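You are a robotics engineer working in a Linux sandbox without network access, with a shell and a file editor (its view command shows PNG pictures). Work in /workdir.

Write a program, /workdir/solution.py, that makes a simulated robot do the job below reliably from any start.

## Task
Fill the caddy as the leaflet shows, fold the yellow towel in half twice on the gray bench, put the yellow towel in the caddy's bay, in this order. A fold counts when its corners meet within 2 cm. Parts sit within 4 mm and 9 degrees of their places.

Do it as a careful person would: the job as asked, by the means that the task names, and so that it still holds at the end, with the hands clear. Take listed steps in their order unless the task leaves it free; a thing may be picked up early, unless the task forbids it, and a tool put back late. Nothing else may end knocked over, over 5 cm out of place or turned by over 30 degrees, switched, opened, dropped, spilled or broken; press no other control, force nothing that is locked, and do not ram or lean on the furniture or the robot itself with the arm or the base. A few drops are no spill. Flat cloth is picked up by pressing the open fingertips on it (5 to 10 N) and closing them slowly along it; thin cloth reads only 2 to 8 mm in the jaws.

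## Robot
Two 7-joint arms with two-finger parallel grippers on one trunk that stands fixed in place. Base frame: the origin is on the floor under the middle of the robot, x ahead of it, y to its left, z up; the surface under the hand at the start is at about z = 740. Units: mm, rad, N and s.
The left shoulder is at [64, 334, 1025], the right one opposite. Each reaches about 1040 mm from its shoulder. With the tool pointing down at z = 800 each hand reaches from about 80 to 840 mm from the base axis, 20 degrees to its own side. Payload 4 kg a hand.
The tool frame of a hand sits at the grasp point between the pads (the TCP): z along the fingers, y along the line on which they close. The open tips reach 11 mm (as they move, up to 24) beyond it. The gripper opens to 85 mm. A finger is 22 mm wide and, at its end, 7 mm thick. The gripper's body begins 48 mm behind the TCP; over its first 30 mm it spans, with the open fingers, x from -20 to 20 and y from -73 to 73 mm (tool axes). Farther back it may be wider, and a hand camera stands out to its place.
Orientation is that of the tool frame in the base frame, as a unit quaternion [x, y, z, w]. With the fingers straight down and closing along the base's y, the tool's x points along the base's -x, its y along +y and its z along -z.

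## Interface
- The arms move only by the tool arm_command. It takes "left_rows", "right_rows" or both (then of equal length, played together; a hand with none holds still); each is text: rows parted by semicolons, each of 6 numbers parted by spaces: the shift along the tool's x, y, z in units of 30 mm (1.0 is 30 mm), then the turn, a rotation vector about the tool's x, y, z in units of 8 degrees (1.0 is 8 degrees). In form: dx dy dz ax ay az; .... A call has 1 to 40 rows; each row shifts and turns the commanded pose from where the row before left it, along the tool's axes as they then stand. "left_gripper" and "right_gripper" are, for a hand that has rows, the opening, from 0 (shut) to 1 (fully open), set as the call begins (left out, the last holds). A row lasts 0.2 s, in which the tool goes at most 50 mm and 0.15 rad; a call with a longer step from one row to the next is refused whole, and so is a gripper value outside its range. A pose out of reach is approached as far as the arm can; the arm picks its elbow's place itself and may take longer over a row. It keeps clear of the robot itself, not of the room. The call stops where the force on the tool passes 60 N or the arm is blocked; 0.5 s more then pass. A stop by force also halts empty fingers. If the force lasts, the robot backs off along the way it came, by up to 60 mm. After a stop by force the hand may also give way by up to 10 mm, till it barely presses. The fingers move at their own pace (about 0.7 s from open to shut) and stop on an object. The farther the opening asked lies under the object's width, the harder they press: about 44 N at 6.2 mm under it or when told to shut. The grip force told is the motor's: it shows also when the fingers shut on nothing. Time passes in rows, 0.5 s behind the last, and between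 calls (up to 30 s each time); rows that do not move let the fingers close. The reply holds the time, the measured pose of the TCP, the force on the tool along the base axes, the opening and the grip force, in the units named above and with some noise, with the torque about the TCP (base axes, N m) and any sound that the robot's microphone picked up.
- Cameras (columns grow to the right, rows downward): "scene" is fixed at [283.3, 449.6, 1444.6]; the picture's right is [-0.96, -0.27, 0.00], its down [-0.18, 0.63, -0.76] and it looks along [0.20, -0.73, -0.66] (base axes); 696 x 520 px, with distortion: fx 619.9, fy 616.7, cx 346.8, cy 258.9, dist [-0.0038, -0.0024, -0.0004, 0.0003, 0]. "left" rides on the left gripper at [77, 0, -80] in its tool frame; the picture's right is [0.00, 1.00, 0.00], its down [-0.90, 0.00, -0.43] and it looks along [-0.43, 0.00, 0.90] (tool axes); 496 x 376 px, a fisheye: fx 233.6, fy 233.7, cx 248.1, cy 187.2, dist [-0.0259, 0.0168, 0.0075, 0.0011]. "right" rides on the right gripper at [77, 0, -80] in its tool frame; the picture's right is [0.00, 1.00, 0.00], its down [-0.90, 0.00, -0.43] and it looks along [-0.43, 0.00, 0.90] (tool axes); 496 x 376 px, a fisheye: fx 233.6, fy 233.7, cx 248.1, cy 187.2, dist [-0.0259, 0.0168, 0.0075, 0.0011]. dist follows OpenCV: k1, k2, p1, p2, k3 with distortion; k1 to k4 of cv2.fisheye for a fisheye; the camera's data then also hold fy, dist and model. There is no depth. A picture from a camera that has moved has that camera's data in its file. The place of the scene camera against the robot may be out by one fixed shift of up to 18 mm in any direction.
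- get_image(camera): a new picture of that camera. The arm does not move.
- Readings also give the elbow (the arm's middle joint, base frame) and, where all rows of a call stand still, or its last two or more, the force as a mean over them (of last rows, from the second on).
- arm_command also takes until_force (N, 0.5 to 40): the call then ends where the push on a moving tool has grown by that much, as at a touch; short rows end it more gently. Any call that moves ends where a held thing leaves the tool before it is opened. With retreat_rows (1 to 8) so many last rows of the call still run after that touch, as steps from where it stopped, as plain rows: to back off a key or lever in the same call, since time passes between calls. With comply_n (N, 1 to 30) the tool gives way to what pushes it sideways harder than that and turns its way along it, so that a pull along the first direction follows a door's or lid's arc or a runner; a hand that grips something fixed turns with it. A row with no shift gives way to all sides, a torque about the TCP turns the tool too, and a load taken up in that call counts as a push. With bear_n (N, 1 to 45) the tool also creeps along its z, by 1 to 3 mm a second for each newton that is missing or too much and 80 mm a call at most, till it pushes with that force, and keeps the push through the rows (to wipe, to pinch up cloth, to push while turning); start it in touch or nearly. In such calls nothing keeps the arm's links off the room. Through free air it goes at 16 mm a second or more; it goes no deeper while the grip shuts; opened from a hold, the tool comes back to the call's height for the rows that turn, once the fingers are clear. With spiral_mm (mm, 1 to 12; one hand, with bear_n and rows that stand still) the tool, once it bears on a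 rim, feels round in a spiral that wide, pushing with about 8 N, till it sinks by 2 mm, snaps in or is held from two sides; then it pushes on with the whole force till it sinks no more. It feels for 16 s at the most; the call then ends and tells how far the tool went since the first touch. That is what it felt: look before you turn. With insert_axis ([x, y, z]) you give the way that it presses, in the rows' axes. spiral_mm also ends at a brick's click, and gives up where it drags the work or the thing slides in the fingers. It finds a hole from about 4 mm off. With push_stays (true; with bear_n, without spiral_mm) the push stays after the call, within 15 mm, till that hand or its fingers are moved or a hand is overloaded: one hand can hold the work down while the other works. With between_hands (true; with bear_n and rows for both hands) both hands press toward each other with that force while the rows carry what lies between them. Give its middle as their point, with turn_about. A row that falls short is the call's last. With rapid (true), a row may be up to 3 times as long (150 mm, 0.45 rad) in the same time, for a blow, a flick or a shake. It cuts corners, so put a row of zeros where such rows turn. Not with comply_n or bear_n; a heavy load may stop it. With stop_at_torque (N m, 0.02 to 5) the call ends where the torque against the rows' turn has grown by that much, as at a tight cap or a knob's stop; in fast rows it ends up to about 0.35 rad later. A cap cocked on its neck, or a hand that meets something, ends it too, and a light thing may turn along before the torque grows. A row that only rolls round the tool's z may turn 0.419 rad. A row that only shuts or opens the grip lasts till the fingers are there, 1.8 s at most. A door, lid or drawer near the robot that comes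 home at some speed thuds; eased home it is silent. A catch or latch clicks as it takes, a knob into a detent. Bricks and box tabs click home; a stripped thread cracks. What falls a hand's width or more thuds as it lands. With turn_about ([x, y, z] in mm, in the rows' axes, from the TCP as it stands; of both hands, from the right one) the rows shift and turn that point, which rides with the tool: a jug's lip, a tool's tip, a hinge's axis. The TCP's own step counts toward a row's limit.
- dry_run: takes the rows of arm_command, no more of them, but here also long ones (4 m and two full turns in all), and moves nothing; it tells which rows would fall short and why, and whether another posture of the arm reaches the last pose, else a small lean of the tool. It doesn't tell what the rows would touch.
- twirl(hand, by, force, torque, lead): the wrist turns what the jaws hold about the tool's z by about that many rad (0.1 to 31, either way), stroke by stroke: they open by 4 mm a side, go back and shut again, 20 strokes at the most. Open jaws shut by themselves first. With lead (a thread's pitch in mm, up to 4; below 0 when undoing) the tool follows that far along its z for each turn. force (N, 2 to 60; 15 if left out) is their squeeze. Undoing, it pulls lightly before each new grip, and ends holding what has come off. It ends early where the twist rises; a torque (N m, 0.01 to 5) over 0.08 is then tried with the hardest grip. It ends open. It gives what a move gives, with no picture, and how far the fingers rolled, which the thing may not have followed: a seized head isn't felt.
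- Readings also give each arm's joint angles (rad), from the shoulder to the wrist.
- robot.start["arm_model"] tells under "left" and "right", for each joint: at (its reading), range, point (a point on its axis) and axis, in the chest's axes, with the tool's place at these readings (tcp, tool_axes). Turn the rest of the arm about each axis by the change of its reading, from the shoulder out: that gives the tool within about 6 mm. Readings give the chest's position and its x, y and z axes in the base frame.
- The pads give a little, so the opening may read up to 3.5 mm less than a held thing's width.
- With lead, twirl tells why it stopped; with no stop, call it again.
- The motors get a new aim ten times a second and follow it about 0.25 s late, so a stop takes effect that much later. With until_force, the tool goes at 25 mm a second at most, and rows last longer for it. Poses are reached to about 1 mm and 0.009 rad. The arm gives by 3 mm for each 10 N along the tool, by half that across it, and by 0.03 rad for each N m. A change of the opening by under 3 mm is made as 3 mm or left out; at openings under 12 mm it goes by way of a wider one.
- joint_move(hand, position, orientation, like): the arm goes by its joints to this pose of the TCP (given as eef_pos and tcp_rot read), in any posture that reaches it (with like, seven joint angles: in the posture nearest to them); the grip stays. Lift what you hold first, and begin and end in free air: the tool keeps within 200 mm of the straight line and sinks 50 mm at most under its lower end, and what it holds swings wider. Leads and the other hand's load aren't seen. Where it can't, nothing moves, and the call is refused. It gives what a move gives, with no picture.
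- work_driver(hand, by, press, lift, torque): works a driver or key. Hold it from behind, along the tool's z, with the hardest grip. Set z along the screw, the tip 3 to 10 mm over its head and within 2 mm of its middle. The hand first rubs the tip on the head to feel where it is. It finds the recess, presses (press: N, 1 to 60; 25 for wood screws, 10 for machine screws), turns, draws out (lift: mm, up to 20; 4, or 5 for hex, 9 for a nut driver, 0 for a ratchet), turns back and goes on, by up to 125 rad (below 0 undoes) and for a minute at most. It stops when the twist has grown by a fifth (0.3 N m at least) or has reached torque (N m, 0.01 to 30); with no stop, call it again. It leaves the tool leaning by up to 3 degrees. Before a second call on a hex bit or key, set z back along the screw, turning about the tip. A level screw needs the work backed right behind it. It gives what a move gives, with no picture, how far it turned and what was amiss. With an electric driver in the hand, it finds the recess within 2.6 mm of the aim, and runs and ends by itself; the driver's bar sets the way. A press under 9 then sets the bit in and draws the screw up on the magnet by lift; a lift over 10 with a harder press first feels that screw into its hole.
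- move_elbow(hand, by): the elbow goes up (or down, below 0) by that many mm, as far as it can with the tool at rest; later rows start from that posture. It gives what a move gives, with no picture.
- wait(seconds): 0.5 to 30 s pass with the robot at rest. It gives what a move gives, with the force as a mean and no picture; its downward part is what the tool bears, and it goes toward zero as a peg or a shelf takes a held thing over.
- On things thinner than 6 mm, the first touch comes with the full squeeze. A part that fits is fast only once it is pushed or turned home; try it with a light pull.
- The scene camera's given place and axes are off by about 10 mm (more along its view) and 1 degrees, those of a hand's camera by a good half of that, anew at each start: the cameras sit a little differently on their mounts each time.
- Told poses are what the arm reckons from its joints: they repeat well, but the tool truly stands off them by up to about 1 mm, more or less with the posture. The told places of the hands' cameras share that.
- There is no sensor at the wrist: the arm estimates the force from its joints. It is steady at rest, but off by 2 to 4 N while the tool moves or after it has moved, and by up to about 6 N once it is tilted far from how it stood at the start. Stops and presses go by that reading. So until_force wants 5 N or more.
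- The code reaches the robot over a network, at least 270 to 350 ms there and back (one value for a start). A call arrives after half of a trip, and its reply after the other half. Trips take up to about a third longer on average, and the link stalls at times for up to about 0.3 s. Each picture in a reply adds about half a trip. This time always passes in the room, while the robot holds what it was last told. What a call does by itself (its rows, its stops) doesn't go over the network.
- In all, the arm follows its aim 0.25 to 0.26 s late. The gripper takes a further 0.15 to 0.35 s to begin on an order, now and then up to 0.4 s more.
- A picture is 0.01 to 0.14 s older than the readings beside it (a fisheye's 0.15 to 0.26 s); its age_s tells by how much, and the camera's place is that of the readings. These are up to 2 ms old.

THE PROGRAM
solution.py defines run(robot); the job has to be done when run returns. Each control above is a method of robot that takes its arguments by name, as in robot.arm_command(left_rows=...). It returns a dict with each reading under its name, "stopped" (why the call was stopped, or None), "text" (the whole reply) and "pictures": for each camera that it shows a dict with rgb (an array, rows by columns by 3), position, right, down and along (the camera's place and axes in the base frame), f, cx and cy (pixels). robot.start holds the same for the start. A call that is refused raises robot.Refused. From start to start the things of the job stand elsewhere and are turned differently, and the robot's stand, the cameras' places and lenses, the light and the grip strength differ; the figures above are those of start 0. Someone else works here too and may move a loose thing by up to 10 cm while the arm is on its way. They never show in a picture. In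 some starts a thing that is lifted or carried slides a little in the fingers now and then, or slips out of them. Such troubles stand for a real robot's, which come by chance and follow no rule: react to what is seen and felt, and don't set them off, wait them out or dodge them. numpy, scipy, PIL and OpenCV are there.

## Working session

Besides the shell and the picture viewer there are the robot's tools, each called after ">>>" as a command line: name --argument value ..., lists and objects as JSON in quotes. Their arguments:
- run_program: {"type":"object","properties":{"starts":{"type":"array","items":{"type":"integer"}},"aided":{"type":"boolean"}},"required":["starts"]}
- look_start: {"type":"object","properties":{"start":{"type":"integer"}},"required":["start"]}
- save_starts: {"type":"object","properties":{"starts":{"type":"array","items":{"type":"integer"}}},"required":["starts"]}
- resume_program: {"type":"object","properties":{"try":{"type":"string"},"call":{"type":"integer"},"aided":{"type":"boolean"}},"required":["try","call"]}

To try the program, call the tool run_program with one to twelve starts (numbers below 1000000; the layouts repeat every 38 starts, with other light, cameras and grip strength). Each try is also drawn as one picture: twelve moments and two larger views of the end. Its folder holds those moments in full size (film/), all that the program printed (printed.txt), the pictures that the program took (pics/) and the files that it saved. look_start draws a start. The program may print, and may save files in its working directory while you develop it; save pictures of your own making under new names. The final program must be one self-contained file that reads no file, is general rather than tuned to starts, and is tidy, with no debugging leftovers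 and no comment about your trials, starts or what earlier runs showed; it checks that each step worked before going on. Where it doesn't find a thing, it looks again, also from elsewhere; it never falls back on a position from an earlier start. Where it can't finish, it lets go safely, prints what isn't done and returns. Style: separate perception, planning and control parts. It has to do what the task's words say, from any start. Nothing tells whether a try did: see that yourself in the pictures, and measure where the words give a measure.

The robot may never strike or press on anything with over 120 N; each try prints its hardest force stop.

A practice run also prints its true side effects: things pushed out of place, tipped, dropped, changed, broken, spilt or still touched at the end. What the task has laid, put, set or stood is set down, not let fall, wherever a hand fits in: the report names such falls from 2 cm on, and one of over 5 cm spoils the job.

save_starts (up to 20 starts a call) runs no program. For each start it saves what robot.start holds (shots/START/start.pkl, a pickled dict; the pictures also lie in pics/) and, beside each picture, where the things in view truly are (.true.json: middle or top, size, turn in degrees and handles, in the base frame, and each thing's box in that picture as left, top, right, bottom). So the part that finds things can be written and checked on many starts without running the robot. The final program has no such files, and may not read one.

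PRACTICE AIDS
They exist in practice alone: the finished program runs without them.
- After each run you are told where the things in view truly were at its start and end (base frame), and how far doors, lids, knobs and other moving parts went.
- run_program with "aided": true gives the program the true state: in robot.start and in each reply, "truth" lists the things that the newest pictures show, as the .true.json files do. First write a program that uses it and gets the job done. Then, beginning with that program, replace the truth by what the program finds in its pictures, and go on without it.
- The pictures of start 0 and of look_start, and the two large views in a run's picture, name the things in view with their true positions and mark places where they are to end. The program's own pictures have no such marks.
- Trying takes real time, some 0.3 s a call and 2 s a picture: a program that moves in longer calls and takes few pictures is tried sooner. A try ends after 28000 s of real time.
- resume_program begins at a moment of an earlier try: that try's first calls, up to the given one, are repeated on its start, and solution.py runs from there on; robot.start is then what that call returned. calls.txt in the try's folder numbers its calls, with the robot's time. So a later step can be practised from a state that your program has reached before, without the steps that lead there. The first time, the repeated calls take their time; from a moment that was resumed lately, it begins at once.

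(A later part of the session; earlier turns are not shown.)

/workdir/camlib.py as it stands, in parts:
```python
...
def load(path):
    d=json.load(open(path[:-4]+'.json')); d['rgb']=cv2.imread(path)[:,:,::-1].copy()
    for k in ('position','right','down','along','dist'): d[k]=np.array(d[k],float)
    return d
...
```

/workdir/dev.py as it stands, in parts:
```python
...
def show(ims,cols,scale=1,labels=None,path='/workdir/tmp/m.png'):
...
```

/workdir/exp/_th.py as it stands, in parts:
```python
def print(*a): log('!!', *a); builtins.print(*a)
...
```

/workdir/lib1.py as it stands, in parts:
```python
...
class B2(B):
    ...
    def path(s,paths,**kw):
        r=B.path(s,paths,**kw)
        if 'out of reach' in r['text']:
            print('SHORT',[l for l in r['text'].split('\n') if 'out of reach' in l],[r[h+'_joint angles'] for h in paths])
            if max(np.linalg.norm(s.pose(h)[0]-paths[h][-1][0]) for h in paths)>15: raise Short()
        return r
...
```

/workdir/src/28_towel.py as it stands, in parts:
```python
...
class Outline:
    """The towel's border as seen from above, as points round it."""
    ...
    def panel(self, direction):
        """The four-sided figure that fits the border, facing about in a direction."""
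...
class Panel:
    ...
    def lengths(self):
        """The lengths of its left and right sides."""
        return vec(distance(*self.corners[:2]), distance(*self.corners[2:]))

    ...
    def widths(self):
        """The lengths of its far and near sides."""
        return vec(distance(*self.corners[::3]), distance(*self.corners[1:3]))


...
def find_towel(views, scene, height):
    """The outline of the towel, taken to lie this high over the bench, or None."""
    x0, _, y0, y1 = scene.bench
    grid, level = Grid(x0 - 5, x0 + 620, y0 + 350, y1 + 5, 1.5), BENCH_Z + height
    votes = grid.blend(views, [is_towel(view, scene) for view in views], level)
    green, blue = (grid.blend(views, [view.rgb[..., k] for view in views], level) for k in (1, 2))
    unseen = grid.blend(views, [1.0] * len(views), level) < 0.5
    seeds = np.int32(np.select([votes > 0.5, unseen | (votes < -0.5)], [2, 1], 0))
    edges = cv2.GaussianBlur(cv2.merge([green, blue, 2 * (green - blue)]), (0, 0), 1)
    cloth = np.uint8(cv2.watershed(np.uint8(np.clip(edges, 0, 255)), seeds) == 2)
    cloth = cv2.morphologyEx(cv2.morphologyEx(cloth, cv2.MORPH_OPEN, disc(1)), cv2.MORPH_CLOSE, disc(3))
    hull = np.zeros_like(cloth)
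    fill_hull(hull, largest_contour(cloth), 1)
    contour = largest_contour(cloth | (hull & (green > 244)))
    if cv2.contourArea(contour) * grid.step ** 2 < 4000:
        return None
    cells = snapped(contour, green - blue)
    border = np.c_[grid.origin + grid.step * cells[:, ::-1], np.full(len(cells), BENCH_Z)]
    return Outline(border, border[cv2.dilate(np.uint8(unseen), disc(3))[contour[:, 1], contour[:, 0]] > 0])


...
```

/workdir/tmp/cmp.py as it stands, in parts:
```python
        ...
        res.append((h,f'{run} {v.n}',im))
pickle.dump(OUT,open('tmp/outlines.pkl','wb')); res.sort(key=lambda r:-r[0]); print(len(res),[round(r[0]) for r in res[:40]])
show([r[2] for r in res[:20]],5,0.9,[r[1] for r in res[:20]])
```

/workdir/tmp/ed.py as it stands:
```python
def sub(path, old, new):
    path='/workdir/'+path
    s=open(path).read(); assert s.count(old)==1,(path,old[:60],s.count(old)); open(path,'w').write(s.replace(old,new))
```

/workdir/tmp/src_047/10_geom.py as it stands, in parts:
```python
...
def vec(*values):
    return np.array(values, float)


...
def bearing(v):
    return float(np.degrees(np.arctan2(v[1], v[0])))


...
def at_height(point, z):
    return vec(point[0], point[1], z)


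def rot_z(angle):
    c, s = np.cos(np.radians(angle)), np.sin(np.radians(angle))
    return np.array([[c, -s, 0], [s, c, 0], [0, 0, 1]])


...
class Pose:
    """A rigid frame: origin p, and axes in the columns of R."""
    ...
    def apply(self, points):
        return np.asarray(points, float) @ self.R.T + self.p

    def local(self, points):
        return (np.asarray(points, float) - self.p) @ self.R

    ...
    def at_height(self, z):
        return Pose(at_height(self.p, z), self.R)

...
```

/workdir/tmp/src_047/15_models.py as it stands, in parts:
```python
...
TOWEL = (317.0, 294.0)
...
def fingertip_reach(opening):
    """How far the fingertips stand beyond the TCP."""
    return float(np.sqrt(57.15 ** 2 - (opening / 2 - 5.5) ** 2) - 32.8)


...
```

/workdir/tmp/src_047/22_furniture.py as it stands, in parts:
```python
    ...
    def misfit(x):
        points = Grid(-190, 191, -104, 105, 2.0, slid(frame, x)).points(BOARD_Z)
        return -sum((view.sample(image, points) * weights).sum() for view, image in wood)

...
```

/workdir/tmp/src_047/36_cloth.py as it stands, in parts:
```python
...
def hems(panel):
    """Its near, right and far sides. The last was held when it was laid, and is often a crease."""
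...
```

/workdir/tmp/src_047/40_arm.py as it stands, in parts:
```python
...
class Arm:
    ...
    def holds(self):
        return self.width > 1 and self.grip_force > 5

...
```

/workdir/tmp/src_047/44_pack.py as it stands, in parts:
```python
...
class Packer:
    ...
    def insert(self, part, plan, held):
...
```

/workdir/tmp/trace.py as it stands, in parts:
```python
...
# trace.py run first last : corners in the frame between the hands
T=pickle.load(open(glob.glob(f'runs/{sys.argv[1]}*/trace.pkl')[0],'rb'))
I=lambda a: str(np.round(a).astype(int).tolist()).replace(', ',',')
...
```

View /workdir/tmp/m.png

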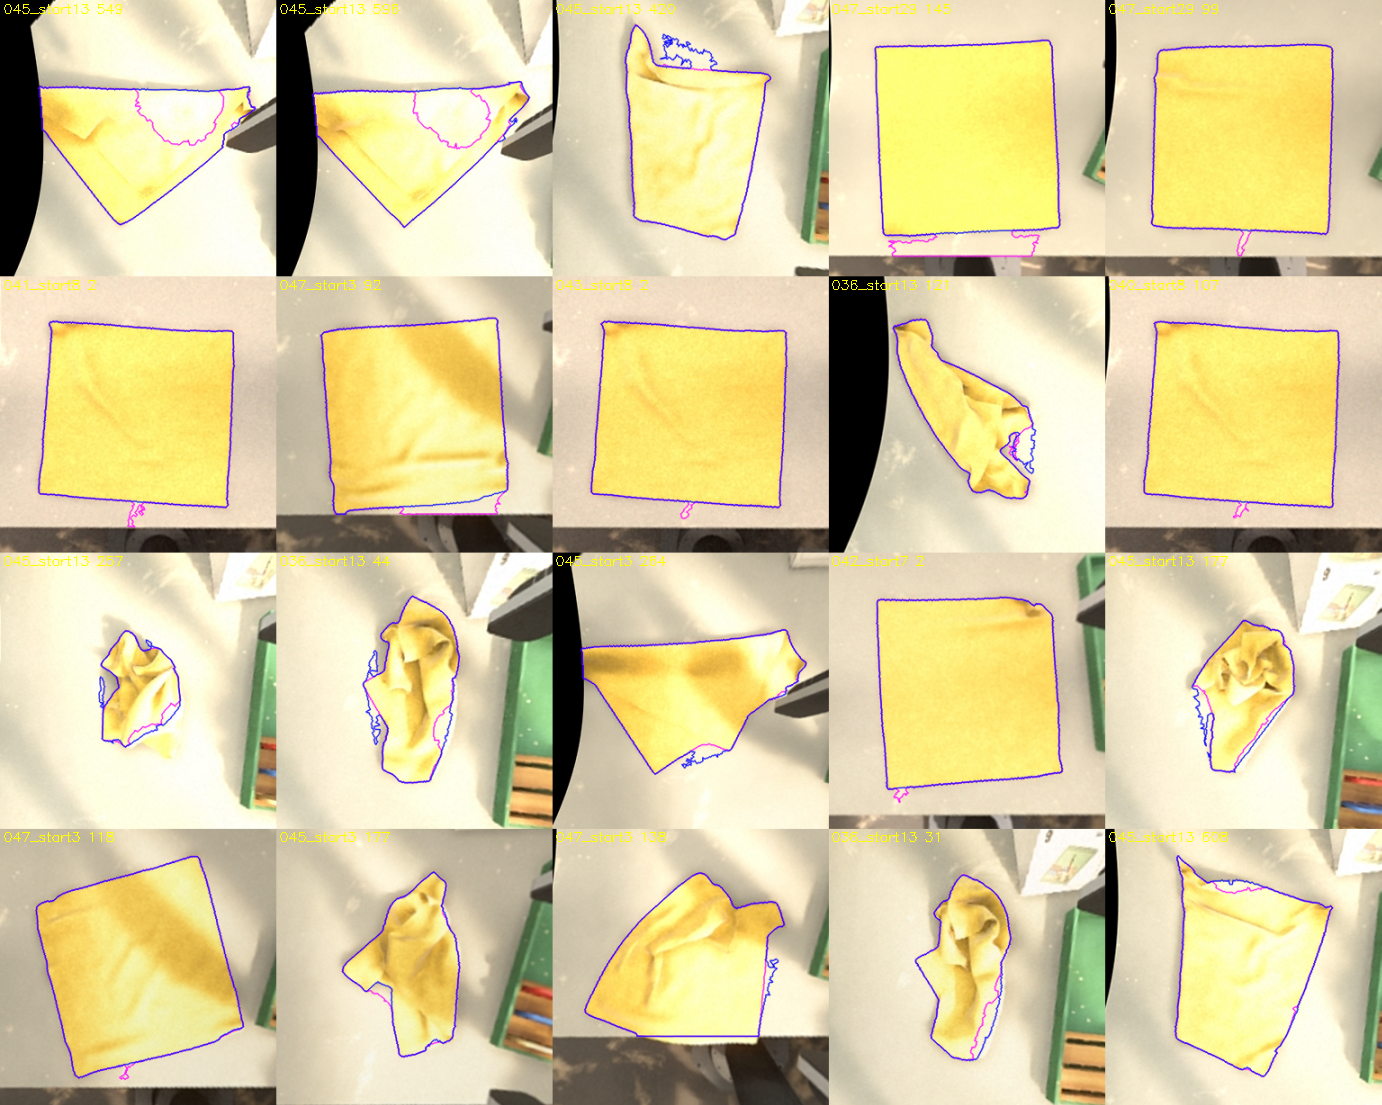

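```bash
cd /workdir && python3 - <<'E'
import sys; sys.path.insert(0,'tmp')
from ed import sub
sub('src/28_towel.py',"(hull & (green > 244))","(hull & (votes > -0.5) & (green > 244))")
E
cat > tmp/half.py <<'E'
import sys; sys.path.insert(0,'/workdir')
from dev import *
O=pickle.load(open('tmp/outlines.pkl','rb')); ims=[];L=[]
for run,n,b,cut,C,S in O:
    o=Outline(b,cut); a=o.area/np.prod(TOWEL)
    if len(cut) or a<0.44 or a>0.96: continue
    p=o.panel(10)
    if misfit(p,1)<1.5: continue
    im=np.full((250,250,3),60,np.uint8); T=lambda P: np.int32(np.c_[420-(P-S)[:,1],440-(P-S)[:,0]]/2)
    cv2.fillPoly(im,[T(b)],(230,190,60))
    for k,q in enumerate(T(C)): cv2.putText(im,str(k),(int(q[0])-4,int(q[1])+4),0,0.45,(255,0,0),1)
    for h in hems(o if 'new' in sys.argv else p):
        e=np.array([h.station.point+rot_z(h.station.direction)@vec(0,hold.aside,0) for hold in h.holds.values()]); q=T(e)
        if h.flaw<100: cv2.line(im,tuple(map(int,q[0])),tuple(map(int,q[1])),(0,0,255),1); cv2.putText(im,f'{h.flaw:.0f}',tuple(map(int,q.mean(0))),0,0.45,(255,255,255),1)
    ims.append(im); L.append(f'{run[:3]}_{run[9:]} {n} a{a:.2f}')
print(len(ims)); show(ims,7,0.85,L)
E
python3 tmp/half.py
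```

```text
62
```

View /workdir/tmp/m.png

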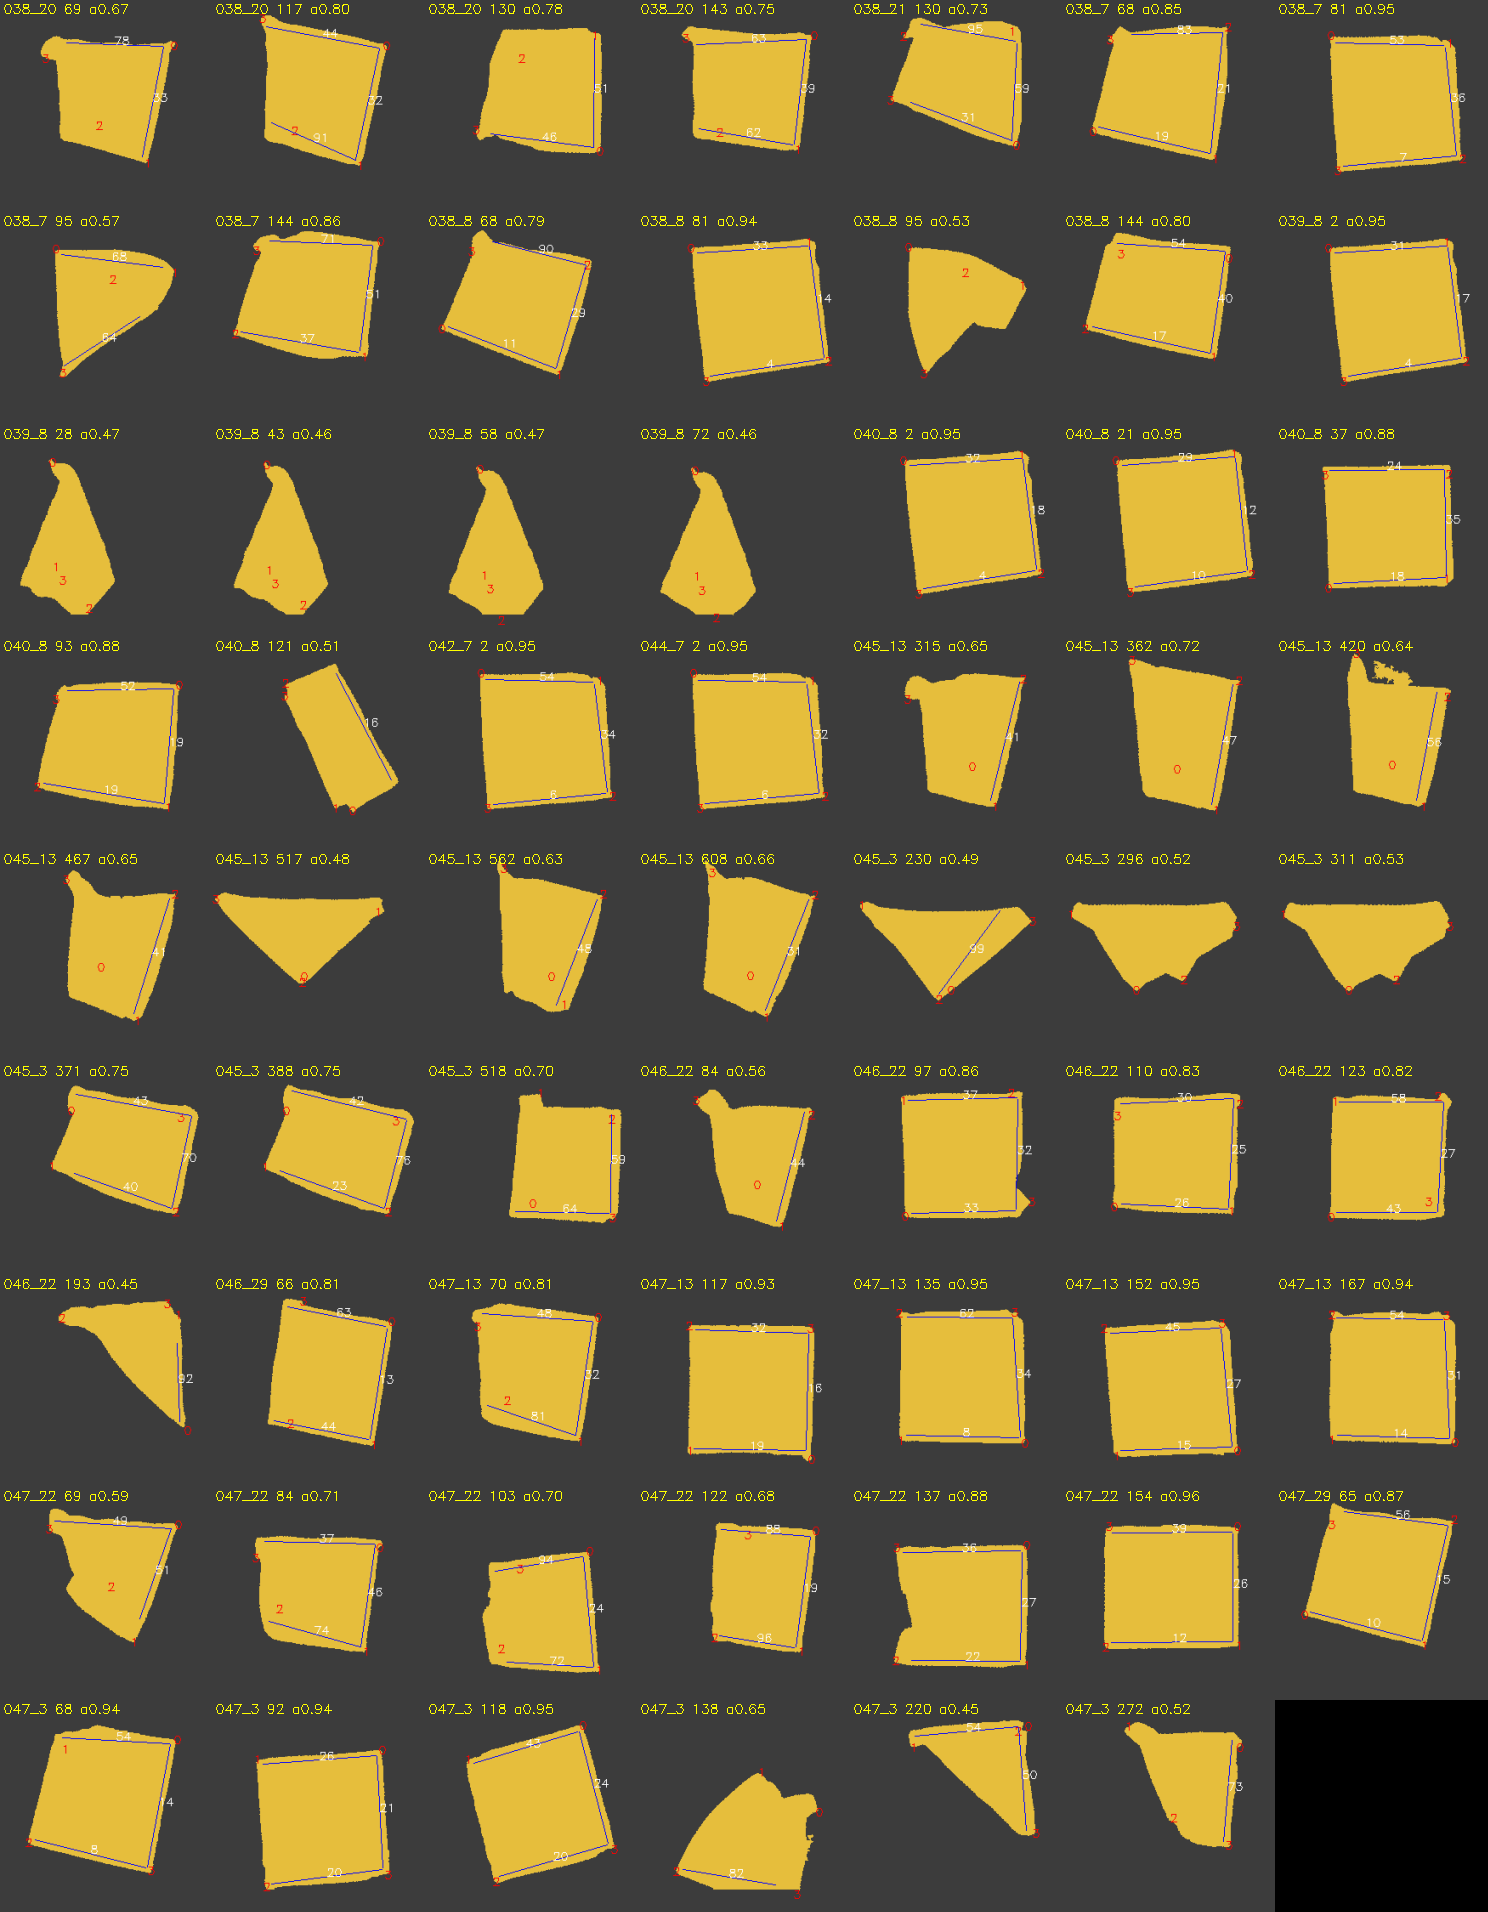

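```bash
cd /workdir && cat > tmp/tr1.py <<'E'
import sys; sys.path.insert(0,'/workdir')
from dev import *
# tr1.py run first last : corners in the right hand's frame
T=pickle.load(open(glob.glob(f'runs/{sys.argv[1]}*/trace.pkl')[0],'rb'))
I=lambda a: str(np.round(a).astype(int).tolist()).replace(', ',',')
for t in T:
    if int(sys.argv[2])<=t['n']<=int(sys.argv[3]):
        P=Pose(t['right'][0],Rotation.from_quat(t['right'][1]).as_matrix()); p=P.apply(vec(0,0,fingertip_reach(t['right'][2])))
        F=Pose(at_height(p,740),rot_z(bearing(P.R[:,0])-90))
        print(t['n'],t['t'],I(p-[0,0,740]),f'{F.yaw:.0f} w',t['right'][2],I(F.local(t['C'])))
E
python3 tmp/tr1.py 047_start22 198 210; python3 tmp/tr1.py 047_start29 193 206;python3 tmp/tr1.py 047_start13 202 214; python3 tmp/tr1.py 046_start29 111 124; grep -A14 'STEP stow' runs/047_start22/log.txt | cut -c1-220
```

```text
199 513.1 [488,52,99] -0 w 85.1 [[-112,69,21],[-121,66,7],[-117,70,6],[-101,57,1]]
200 514.4 [488,52,53] -0 w 85.1 [[-111,68,21],[-120,65,7],[-116,69,6],[-101,56,1]]
201 517.2 [488,52,8] -0 w 85.1 [[-111,69,21],[-120,66,7],[-116,70,6],[-101,57,1]]
202 519.2 [488,53,3] 0 w 85.5 [[-111,69,20],[-120,65,7],[-116,69,6],[-101,56,1]]
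203 524.5 [452,54,3] -0 w 5.2 [[-71,70,17],[-79,66,3],[-74,70,2],[-58,57,1]]
204 532.8 [555,-248,10] -85 w 4.4 [[-82,66,23],[-99,53,15],[-95,57,13],[-97,60,7]]
205 535.0 [555,-249,23] -85 w 84.7 [[-91,70,23],[-110,56,14],[-105,61,13],[-106,63,7]]
206 537.3 [555,-249,117] -85 w 84.7 [[-92,69,23],[-110,55,14],[-106,60,13],[-107,62,7]]
207 539.2 [443,-252,196] -75 w 84.7 [[-52,193,23],[-72,183,14],[-67,186,13],[-68,189,7]]
209 542.8 [546,-291,167] -10 w 84.7 [[45,149,23],[28,163,14],[33,160,13],[35,161,7]]
194 479.7 [547,11,99] -3 w 85.3 [[-99,83,1],[-101,78,11],[-122,68,1],[-104,77,2]]
195 480.9 [547,11,53] -3 w 85.3 [[-99,83,1],[-101,79,11],[-123,69,1],[-104,77,2]]
196 483.7 [547,11,8] -3 w 85.3 [[-99,83,1],[-101,79,11],[-122,69,1],[-104,77,2]]
197 485.8 [547,12,2] -2 w 85.5 [[-98,83,1],[-100,79,11],[-122,69,1],[-103,78,2]]
198 490.6 [512,14,3] -2 w 6.7 [[-65,81,1],[-68,75,11],[-87,67,1],[-68,77,2]]
199 499.4 [634,-298,37] -116 w 6.1 [[-72,80,29],[-68,77,43],[-87,70,24],[-71,77,31]]
200 501.6 [606,-357,10] -116 w 6.1 [[-77,79,7],[-76,74,18],[-95,68,7],[-76,76,9]]
201 503.8 [606,-357,23] -116 w 85.3 [[-90,81,7],[-89,77,17],[-108,70,7],[-89,79,9]]
202 506.1 [606,-358,117] -116 w 85.3 [[-91,81,7],[-90,77,17],[-109,70,7],[-89,78,9]]
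203 508.0 [510,-303,197] -105 w 85.3 [[-45,203,7],[-45,199,17],[-65,196,7],[-45,200,9]]
205 512.1 [607,-401,166] -10 w 85.3 [[94,108,7],[90,109,17],[88,129,7],[91,108,9]]
203 521.9 [471,139,100] -2 w 85.3 [[-102,77,23],[-92,76,9],[-133,49,1],[-98,68,5]]
204 523.1 [470,139,53] -2 w 85.3 [[-101,77,23],[-91,76,9],[-132,49,1],[-97,68,5]]
205 526.0 [470,139,8] -2 w 85.3 [[-101,77,23],[-91,76,9],[-132,49,1],[-97,67,5]]
206 528.1 [470,140,2] -2 w 85.7 [[-100,77,23],[-91,75,9],[-131,48,1],[-97,67,5]]
207 532.9 [435,143,2] -2 w 8.2 [[-59,78,24],[-49,74,9],[-89,50,1],[-56,68,4]]
208 541.8 [519,-167,10] -96 w 6.5 [[-62,75,30],[-69,73,16],[-94,59,11],[-58,73,12]]
209 543.8 [519,-167,23] -96 w 84.7 [[-73,85,28],[-80,76,15],[-105,61,10],[-69,76,9]]
210 546.1 [519,-167,118] -96 w 85.3 [[-73,85,28],[-80,75,15],[-105,60,10],[-69,75,9]]
211 548.1 [411,-160,196] -75 w 85.3 [[-2,208,28],[-12,201,15],[-41,196,10],[-2,197,9]]
213 551.8 [514,-209,167] -10 w 85.3 [[78,121,28],[67,127,15],[51,150,10],[68,116,9]]
112 283.5 [604,-84,100] 1 w 85.3 [[-123,60,5],[-104,66,12],[-103,80,1],[-107,77,13]]
113 284.8 [604,-84,53] 1 w 85.3 [[-123,60,5],[-104,66,12],[-103,80,1],[-107,77,13]]
114 287.6 [604,-85,8] 1 w 85.3 [[-123,61,5],[-104,67,12],[-103,81,1],[-107,78,13]]
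115 289.6 [605,-85,3] 1 w 85.5 [[-123,61,5],[-105,67,12],[-103,81,1],[-106,78,13]]
116 294.4 [569,-84,3] 1 w 7.2 [[-87,46,9],[-72,52,12],[-71,67,1],[-80,60,12]]
117 304.0 [612,-347,14] -115 w 6.4 [[-93,49,15],[-75,57,19],[-81,69,7],[-83,59,23]]
118 305.2 [609,-356,10] -115 w 6.4 [[-94,49,15],[-76,57,19],[-82,69,7],[-83,59,23]]
119 307.9 [607,-357,24] -116 w 84.7 [[-110,49,14],[-91,59,18],[-97,70,7],[-98,63,21]]
120 310.2 [606,-357,118] -116 w 84.7 [[-110,50,14],[-92,60,18],[-97,71,7],[-99,63,21]]
121 312.3 [507,-318,197] -90 w 84.7 [[-39,192,14],[-18,193,18],[-18,205,7],[-23,199,21]]
123 316.0 [606,-402,167] -10 w 84.7 [[70,138,14],[74,117,18],[86,119,7],[79,123,21]]
!! STEP stow #198 t510.6
  #199 arm_c t513.1 r1517 r[488.4  51.9 850.2] F[-1.  -0.2  0.1] w85.1/0 q[-0.4  1.3  0.3  1.1  0.6] {'right_gripper': 1.0} 
  #200 arm_c t514.4 r1518 r[488.2  52.4 803.6] F[ 0.  -0.6  0.2] w85.1/0 q[-0.4  1.3  0.4  1.   0.6] {'right_gripper': 1.0} 
  #201 arm_c t517.2 r1521 r[488.1  52.1 758.7] F[-1.2 -1.1  0.4] w85.1/0 q[-0.4  1.4  0.4  0.9  0.6] {'until_force': 13} 
  #202 arm_c t519.2 r1527 r[488.3  52.9 753.1] F[-2.  -2.2  9.3] w85.5/2 q[-0.4  1.3  0.4  0.9  0.6] {'bear_n': 10} 
  #203 arm_c t524.5 r1559 r[451.7  54.  767.2] F[ 2.8 -0.2 13.1] w5.2/17 q[-0.3  1.5  0.4  0.8  0.5] {'bear_n': 10, 'right_gripper': 0.0} 
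!!   pinch r w5.2 at[158,114] corner 81
  #204 arm_c t532.8 r1606 r[ 555.3 -248.3  774.7] F[-0.7  1.7  4.2] w4.4/44 q[-0.   1.6  0.   0.7 -0.1]  
  #205 arm_c t535.0 r1616 r[ 554.6 -249.   773.8] F[-1.1 -0.3  0.9] w84.7/0 q[-0.   1.6  0.   0.7 -0.1] {'right_gripper': 1.0} 
  #206 arm_c t537.3 r1619 r[ 555.5 -249.4  868.1] F[ 0.4  0.5 -0.1] w84.7/0 q[-0.   1.6  0.   0.9 -0.1]  
  #207 arm_c t539.2 r1621 r[ 441.3 -252.4  947.2] F[ 0.3 -0.3  0.2] w84.7/0 q[-0.1  2.   0.   0.8  0.1]  
#208 img right
  #209 arm_c t542.8 r1626 r[ 545.3 -292.7  917.3] F[0.4 0.9 0.3] w84.7/0 q[-0.4  1.6  0.   1.   1.4] {'right_gripper': 1.0} 
#210 img right
!!   panel#210 f2 m1.24 [553,-216] 12 L [164.3 127.5] W [142.7 129.9] stray [13,6,19,13] blunt [18,3,1,6] C [[75,49,23],[64,69,14],[68,64,13],[70,65,7]] [24]
```

```bash
cd /workdir && cat > tmp/tol.py <<'E'
import sys; sys.path.insert(0,'/workdir')
from dev import *
O=pickle.load(open('tmp/outlines.pkl','rb')); R=[]
I=lambda a: str(np.round(a).astype(int).tolist()).replace(', ',',')
for run,n,b,cut,C,S in O:
    o=Outline(b,cut); a=o.area/np.prod(TOWEL)
    if len(cut) or a<0.86: continue
    p=o.panel(10); F=Pose(p.middle,rot_z(p.direction)); L=F.local(C)
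    L=L[[np.argmin(np.linalg.norm(L[:,:2]-np.array(s)*150,axis=1)) for s in((1,1),(-1,1),(-1,-1),(1,-1))]]
    M=L*(-1,1,1); e=[M[0,:2]-L[1,:2],M[3,:2]-L[2,:2]]
    size=min((TOWEL,TOWEL[::-1]),key=lambda s:abs(p.widths.max()-s[1])+abs(p.lengths.max()-s[0]))
    R.append((max(np.linalg.norm(e,axis=1)),f'{run[:3]}_{run[9:]}#{n}',I(e),'z',I(L[:,2]),'dL',I(p.lengths-size[0]),'dW',I(p.widths-size[1]),'stray',I(p.strays),'blunt',I(p.blunts),f'a{a:.2f}'))
for r in sorted(R): print(f'{r[0]:.0f}',*r[1:])
E
python3 tmp/tol.py
```

```text
5 047_29#129 [[1,-5],[2,-1]] z [1,4,6,10] dL [-6,-6] dW [-2,2] stray [6,2,5,7] blunt [7,2,3,1] a0.98
6 047_29#165 [[-2,-2],[-1,-5]] z [1,1,6,5] dL [-2,-4] dW [0,0] stray [2,2,3,2] blunt [3,3,3,1] a0.99
6 047_29#114 [[-1,-6],[1,-1]] z [1,4,6,1] dL [-4,0] dW [-1,1] stray [4,2,3,4] blunt [7,3,3,5] a0.99
8 042_7#15 [[-1,-3],[-8,-3]] z [1,4,1,5] dL [-2,-9] dW [-5,-1] stray [3,7,8,3] blunt [4,1,10,2] a0.97
8 047_22#154 [[1,-8],[-3,4]] z [1,3,1,1] dL [-8,-8] dW [-7,-3] stray [5,3,4,5] blunt [7,5,5,6] a0.96
9 047_29#99 [[5,-7],[-3,-4]] z [1,1,10,2] dL [-20,-2] dW [0,2] stray [5,2,4,4] blunt [7,3,3,6] a0.97
9 047_29#145 [[-8,4],[-2,5]] z [4,14,1,4] dL [-3,-6] dW [1,2] stray [2,3,2,3] blunt [1,4,3,3] a0.99
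9 045_3#564 [[-9,-1],[9,1]] z [5,1,8,1] dL [-3,3] dW [-13,-4] stray [5,4,9,9] blunt [2,4,5,12] a0.97
10 047_29#80 [[-10,-2],[5,-9]] z [1,1,9,5] dL [-9,-5] dW [0,-4] stray [4,5,3,2] blunt [3,6,3,2] a0.97
11 047_3#118 [[8,-7],[-9,1]] z [1,5,1,5] dL [-17,-8] dW [-3,1] stray [7,12,11,7] blunt [10,3,13,5] a0.95
11 041_8#2 [[8,-8],[-5,7]] z [25,2,7,1] dL [-5,-2] dW [-13,-2] stray [5,2,2,4] blunt [0,2,2,2] a0.96
11 047_3#92 [[1,3],[-10,-6]] z [1,5,1,3] dL [-14,-18] dW [0,-3] stray [3,10,10,3] blunt [5,2,12,1] a0.94
11 043_8#2 [[9,-8],[-5,7]] z [25,2,7,1] dL [-5,-2] dW [-13,-2] stray [6,2,3,4] blunt [0,3,2,2] a0.96
12 040_8#107 [[9,-8],[-5,7]] z [25,2,7,1] dL [-5,-2] dW [-13,-2] stray [6,2,3,4] blunt [0,2,2,3] a0.96
12 045_3#577 [[-8,-9],[5,-3]] z [1,1,1,1] dL [2,-10] dW [-6,-2] stray [5,8,8,6] blunt [8,4,13,7] a0.97
12 047_13#102 [[5,7],[2,12]] z [6,1,1,11] dL [-6,-8] dW [-5,1] stray [4,5,3,5] blunt [1,6,5,4] a0.97
13 044_7#15 [[-6,-12],[-9,-1]] z [1,4,1,9] dL [-9,-8] dW [-5,2] stray [5,7,8,6] blunt [7,1,11,1] a0.97
14 040_8#21 [[1,2],[-1,14]] z [1,2,6,12] dL [-7,-21] dW [-3,2] stray [4,3,4,4] blunt [1,6,5,5] a0.95
14 047_13#86 [[6,-13],[7,-2]] z [11,1,1,7] dL [-6,-6] dW [0,-3] stray [8,2,2,6] blunt [11,2,2,1] a0.98
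15 046_29#79 [[-1,-14],[8,3]] z [12,1,1,1] dL [-5,-8] dW [-5,-2] stray [6,2,3,5] blunt [8,1,2,5] a0.97
15 047_22#170 [[-13,7],[-2,-1]] z [5,13,11,13] dL [-3,-2] dW [-3,-6] stray [4,5,2,2] blunt [3,7,4,1] a0.98
15 038_8#81 [[1,-1],[3,15]] z [1,2,8,12] dL [-3,-27] dW [-4,1] stray [3,2,4,5] blunt [2,3,1,6] a0.94
15 039_8#2 [[1,-1],[2,15]] z [1,2,8,12] dL [-3,-27] dW [-4,1] stray [3,2,4,4] blunt [3,3,1,6] a0.95
16 040_8#2 [[2,0],[2,16]] z [1,2,8,12] dL [-3,-27] dW [-4,1] stray [3,2,4,4] blunt [2,3,2,6] a0.95
18 047_13#152 [[-7,7],[10,15]] z [2,1,7,11] dL [-14,-6] dW [-2,-5] stray [6,5,9,9] blunt [4,7,3,13] a0.95
19 047_13#117 [[2,9],[17,8]] z [6,1,4,12] dL [-20,-15] dW [-1,-9] stray [3,14,5,5] blunt [1,3,0,8] a0.93
20 040_8#37 [[14,-4],[13,-15]] z [7,1,1,3] dL [-34,-36] dW [-1,-2] stray [4,8,8,2] blunt [1,0,12,1] a0.88
21 042_7#2 [[-8,-4],[16,14]] z [1,3,7,9] dL [-2,-24] dW [-2,-1] stray [3,3,12,11] blunt [4,2,4,17] a0.95
21 044_7#2 [[-8,-4],[16,14]] z [1,3,7,9] dL [-2,-24] dW [-3,-1] stray [2,3,12,11] blunt [4,2,3,17] a0.95
21 038_7#81 [[-8,-4],[16,14]] z [1,3,7,9] dL [-2,-25] dW [-3,-1] stray [3,3,12,12] blunt [4,2,3,17] a0.95
21 047_22#137 [[-19,-9],[6,-9]] z [1,8,1,1] dL [-21,-6] dW [-12,-35] stray [27,7,5,4] blunt [0,0,7,6] a0.88
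22 047_13#167 [[2,3],[5,22]] z [11,1,6,10] dL [-21,-11] dW [-4,0] stray [6,4,14,13] blunt [1,7,4,17] a0.94
23 039_8#15 [[13,-20],[-11,-18]] z [13,1,1,3] dL [-4,-5] dW [-4,-1] stray [7,8,8,8] blunt [10,1,12,2] a0.98
24 047_13#135 [[2,3],[5,23]] z [3,1,4,8] dL [-18,-4] dW [-9,0] stray [5,3,13,14] blunt [2,5,4,17] a0.95
50 038_7#144 [[49,-11],[-35,17]] z [6,11,2,5] dL [-52,15] dW [-45,-1] stray [18,18,17,17] blunt [8,9,21,18] a0.86
54 046_22#97 [[11,0],[-32,43]] z [19,1,3,8] dL [-23,-33] dW [-12,-22] stray [5,7,19,4] blunt [6,6,3,1] a0.86
57 040_8#93 [[56,-10],[-28,20]] z [4,1,12,4] dL [-45,15] dW [-43,7] stray [11,7,9,9] blunt [3,12,10,11] a0.88
66 047_29#65 [[66,-4],[-30,13]] z [16,5,10,15] dL [-55,-13] dW [-23,7] stray [18,5,3,10] blunt [6,7,3,2] a0.87
71 047_3#68 [[61,-36],[-16,7]] z [13,1,8,4] dL [-33,8] dW [-14,4] stray [14,4,5,13] blunt [17,6,3,6] a0.94
```

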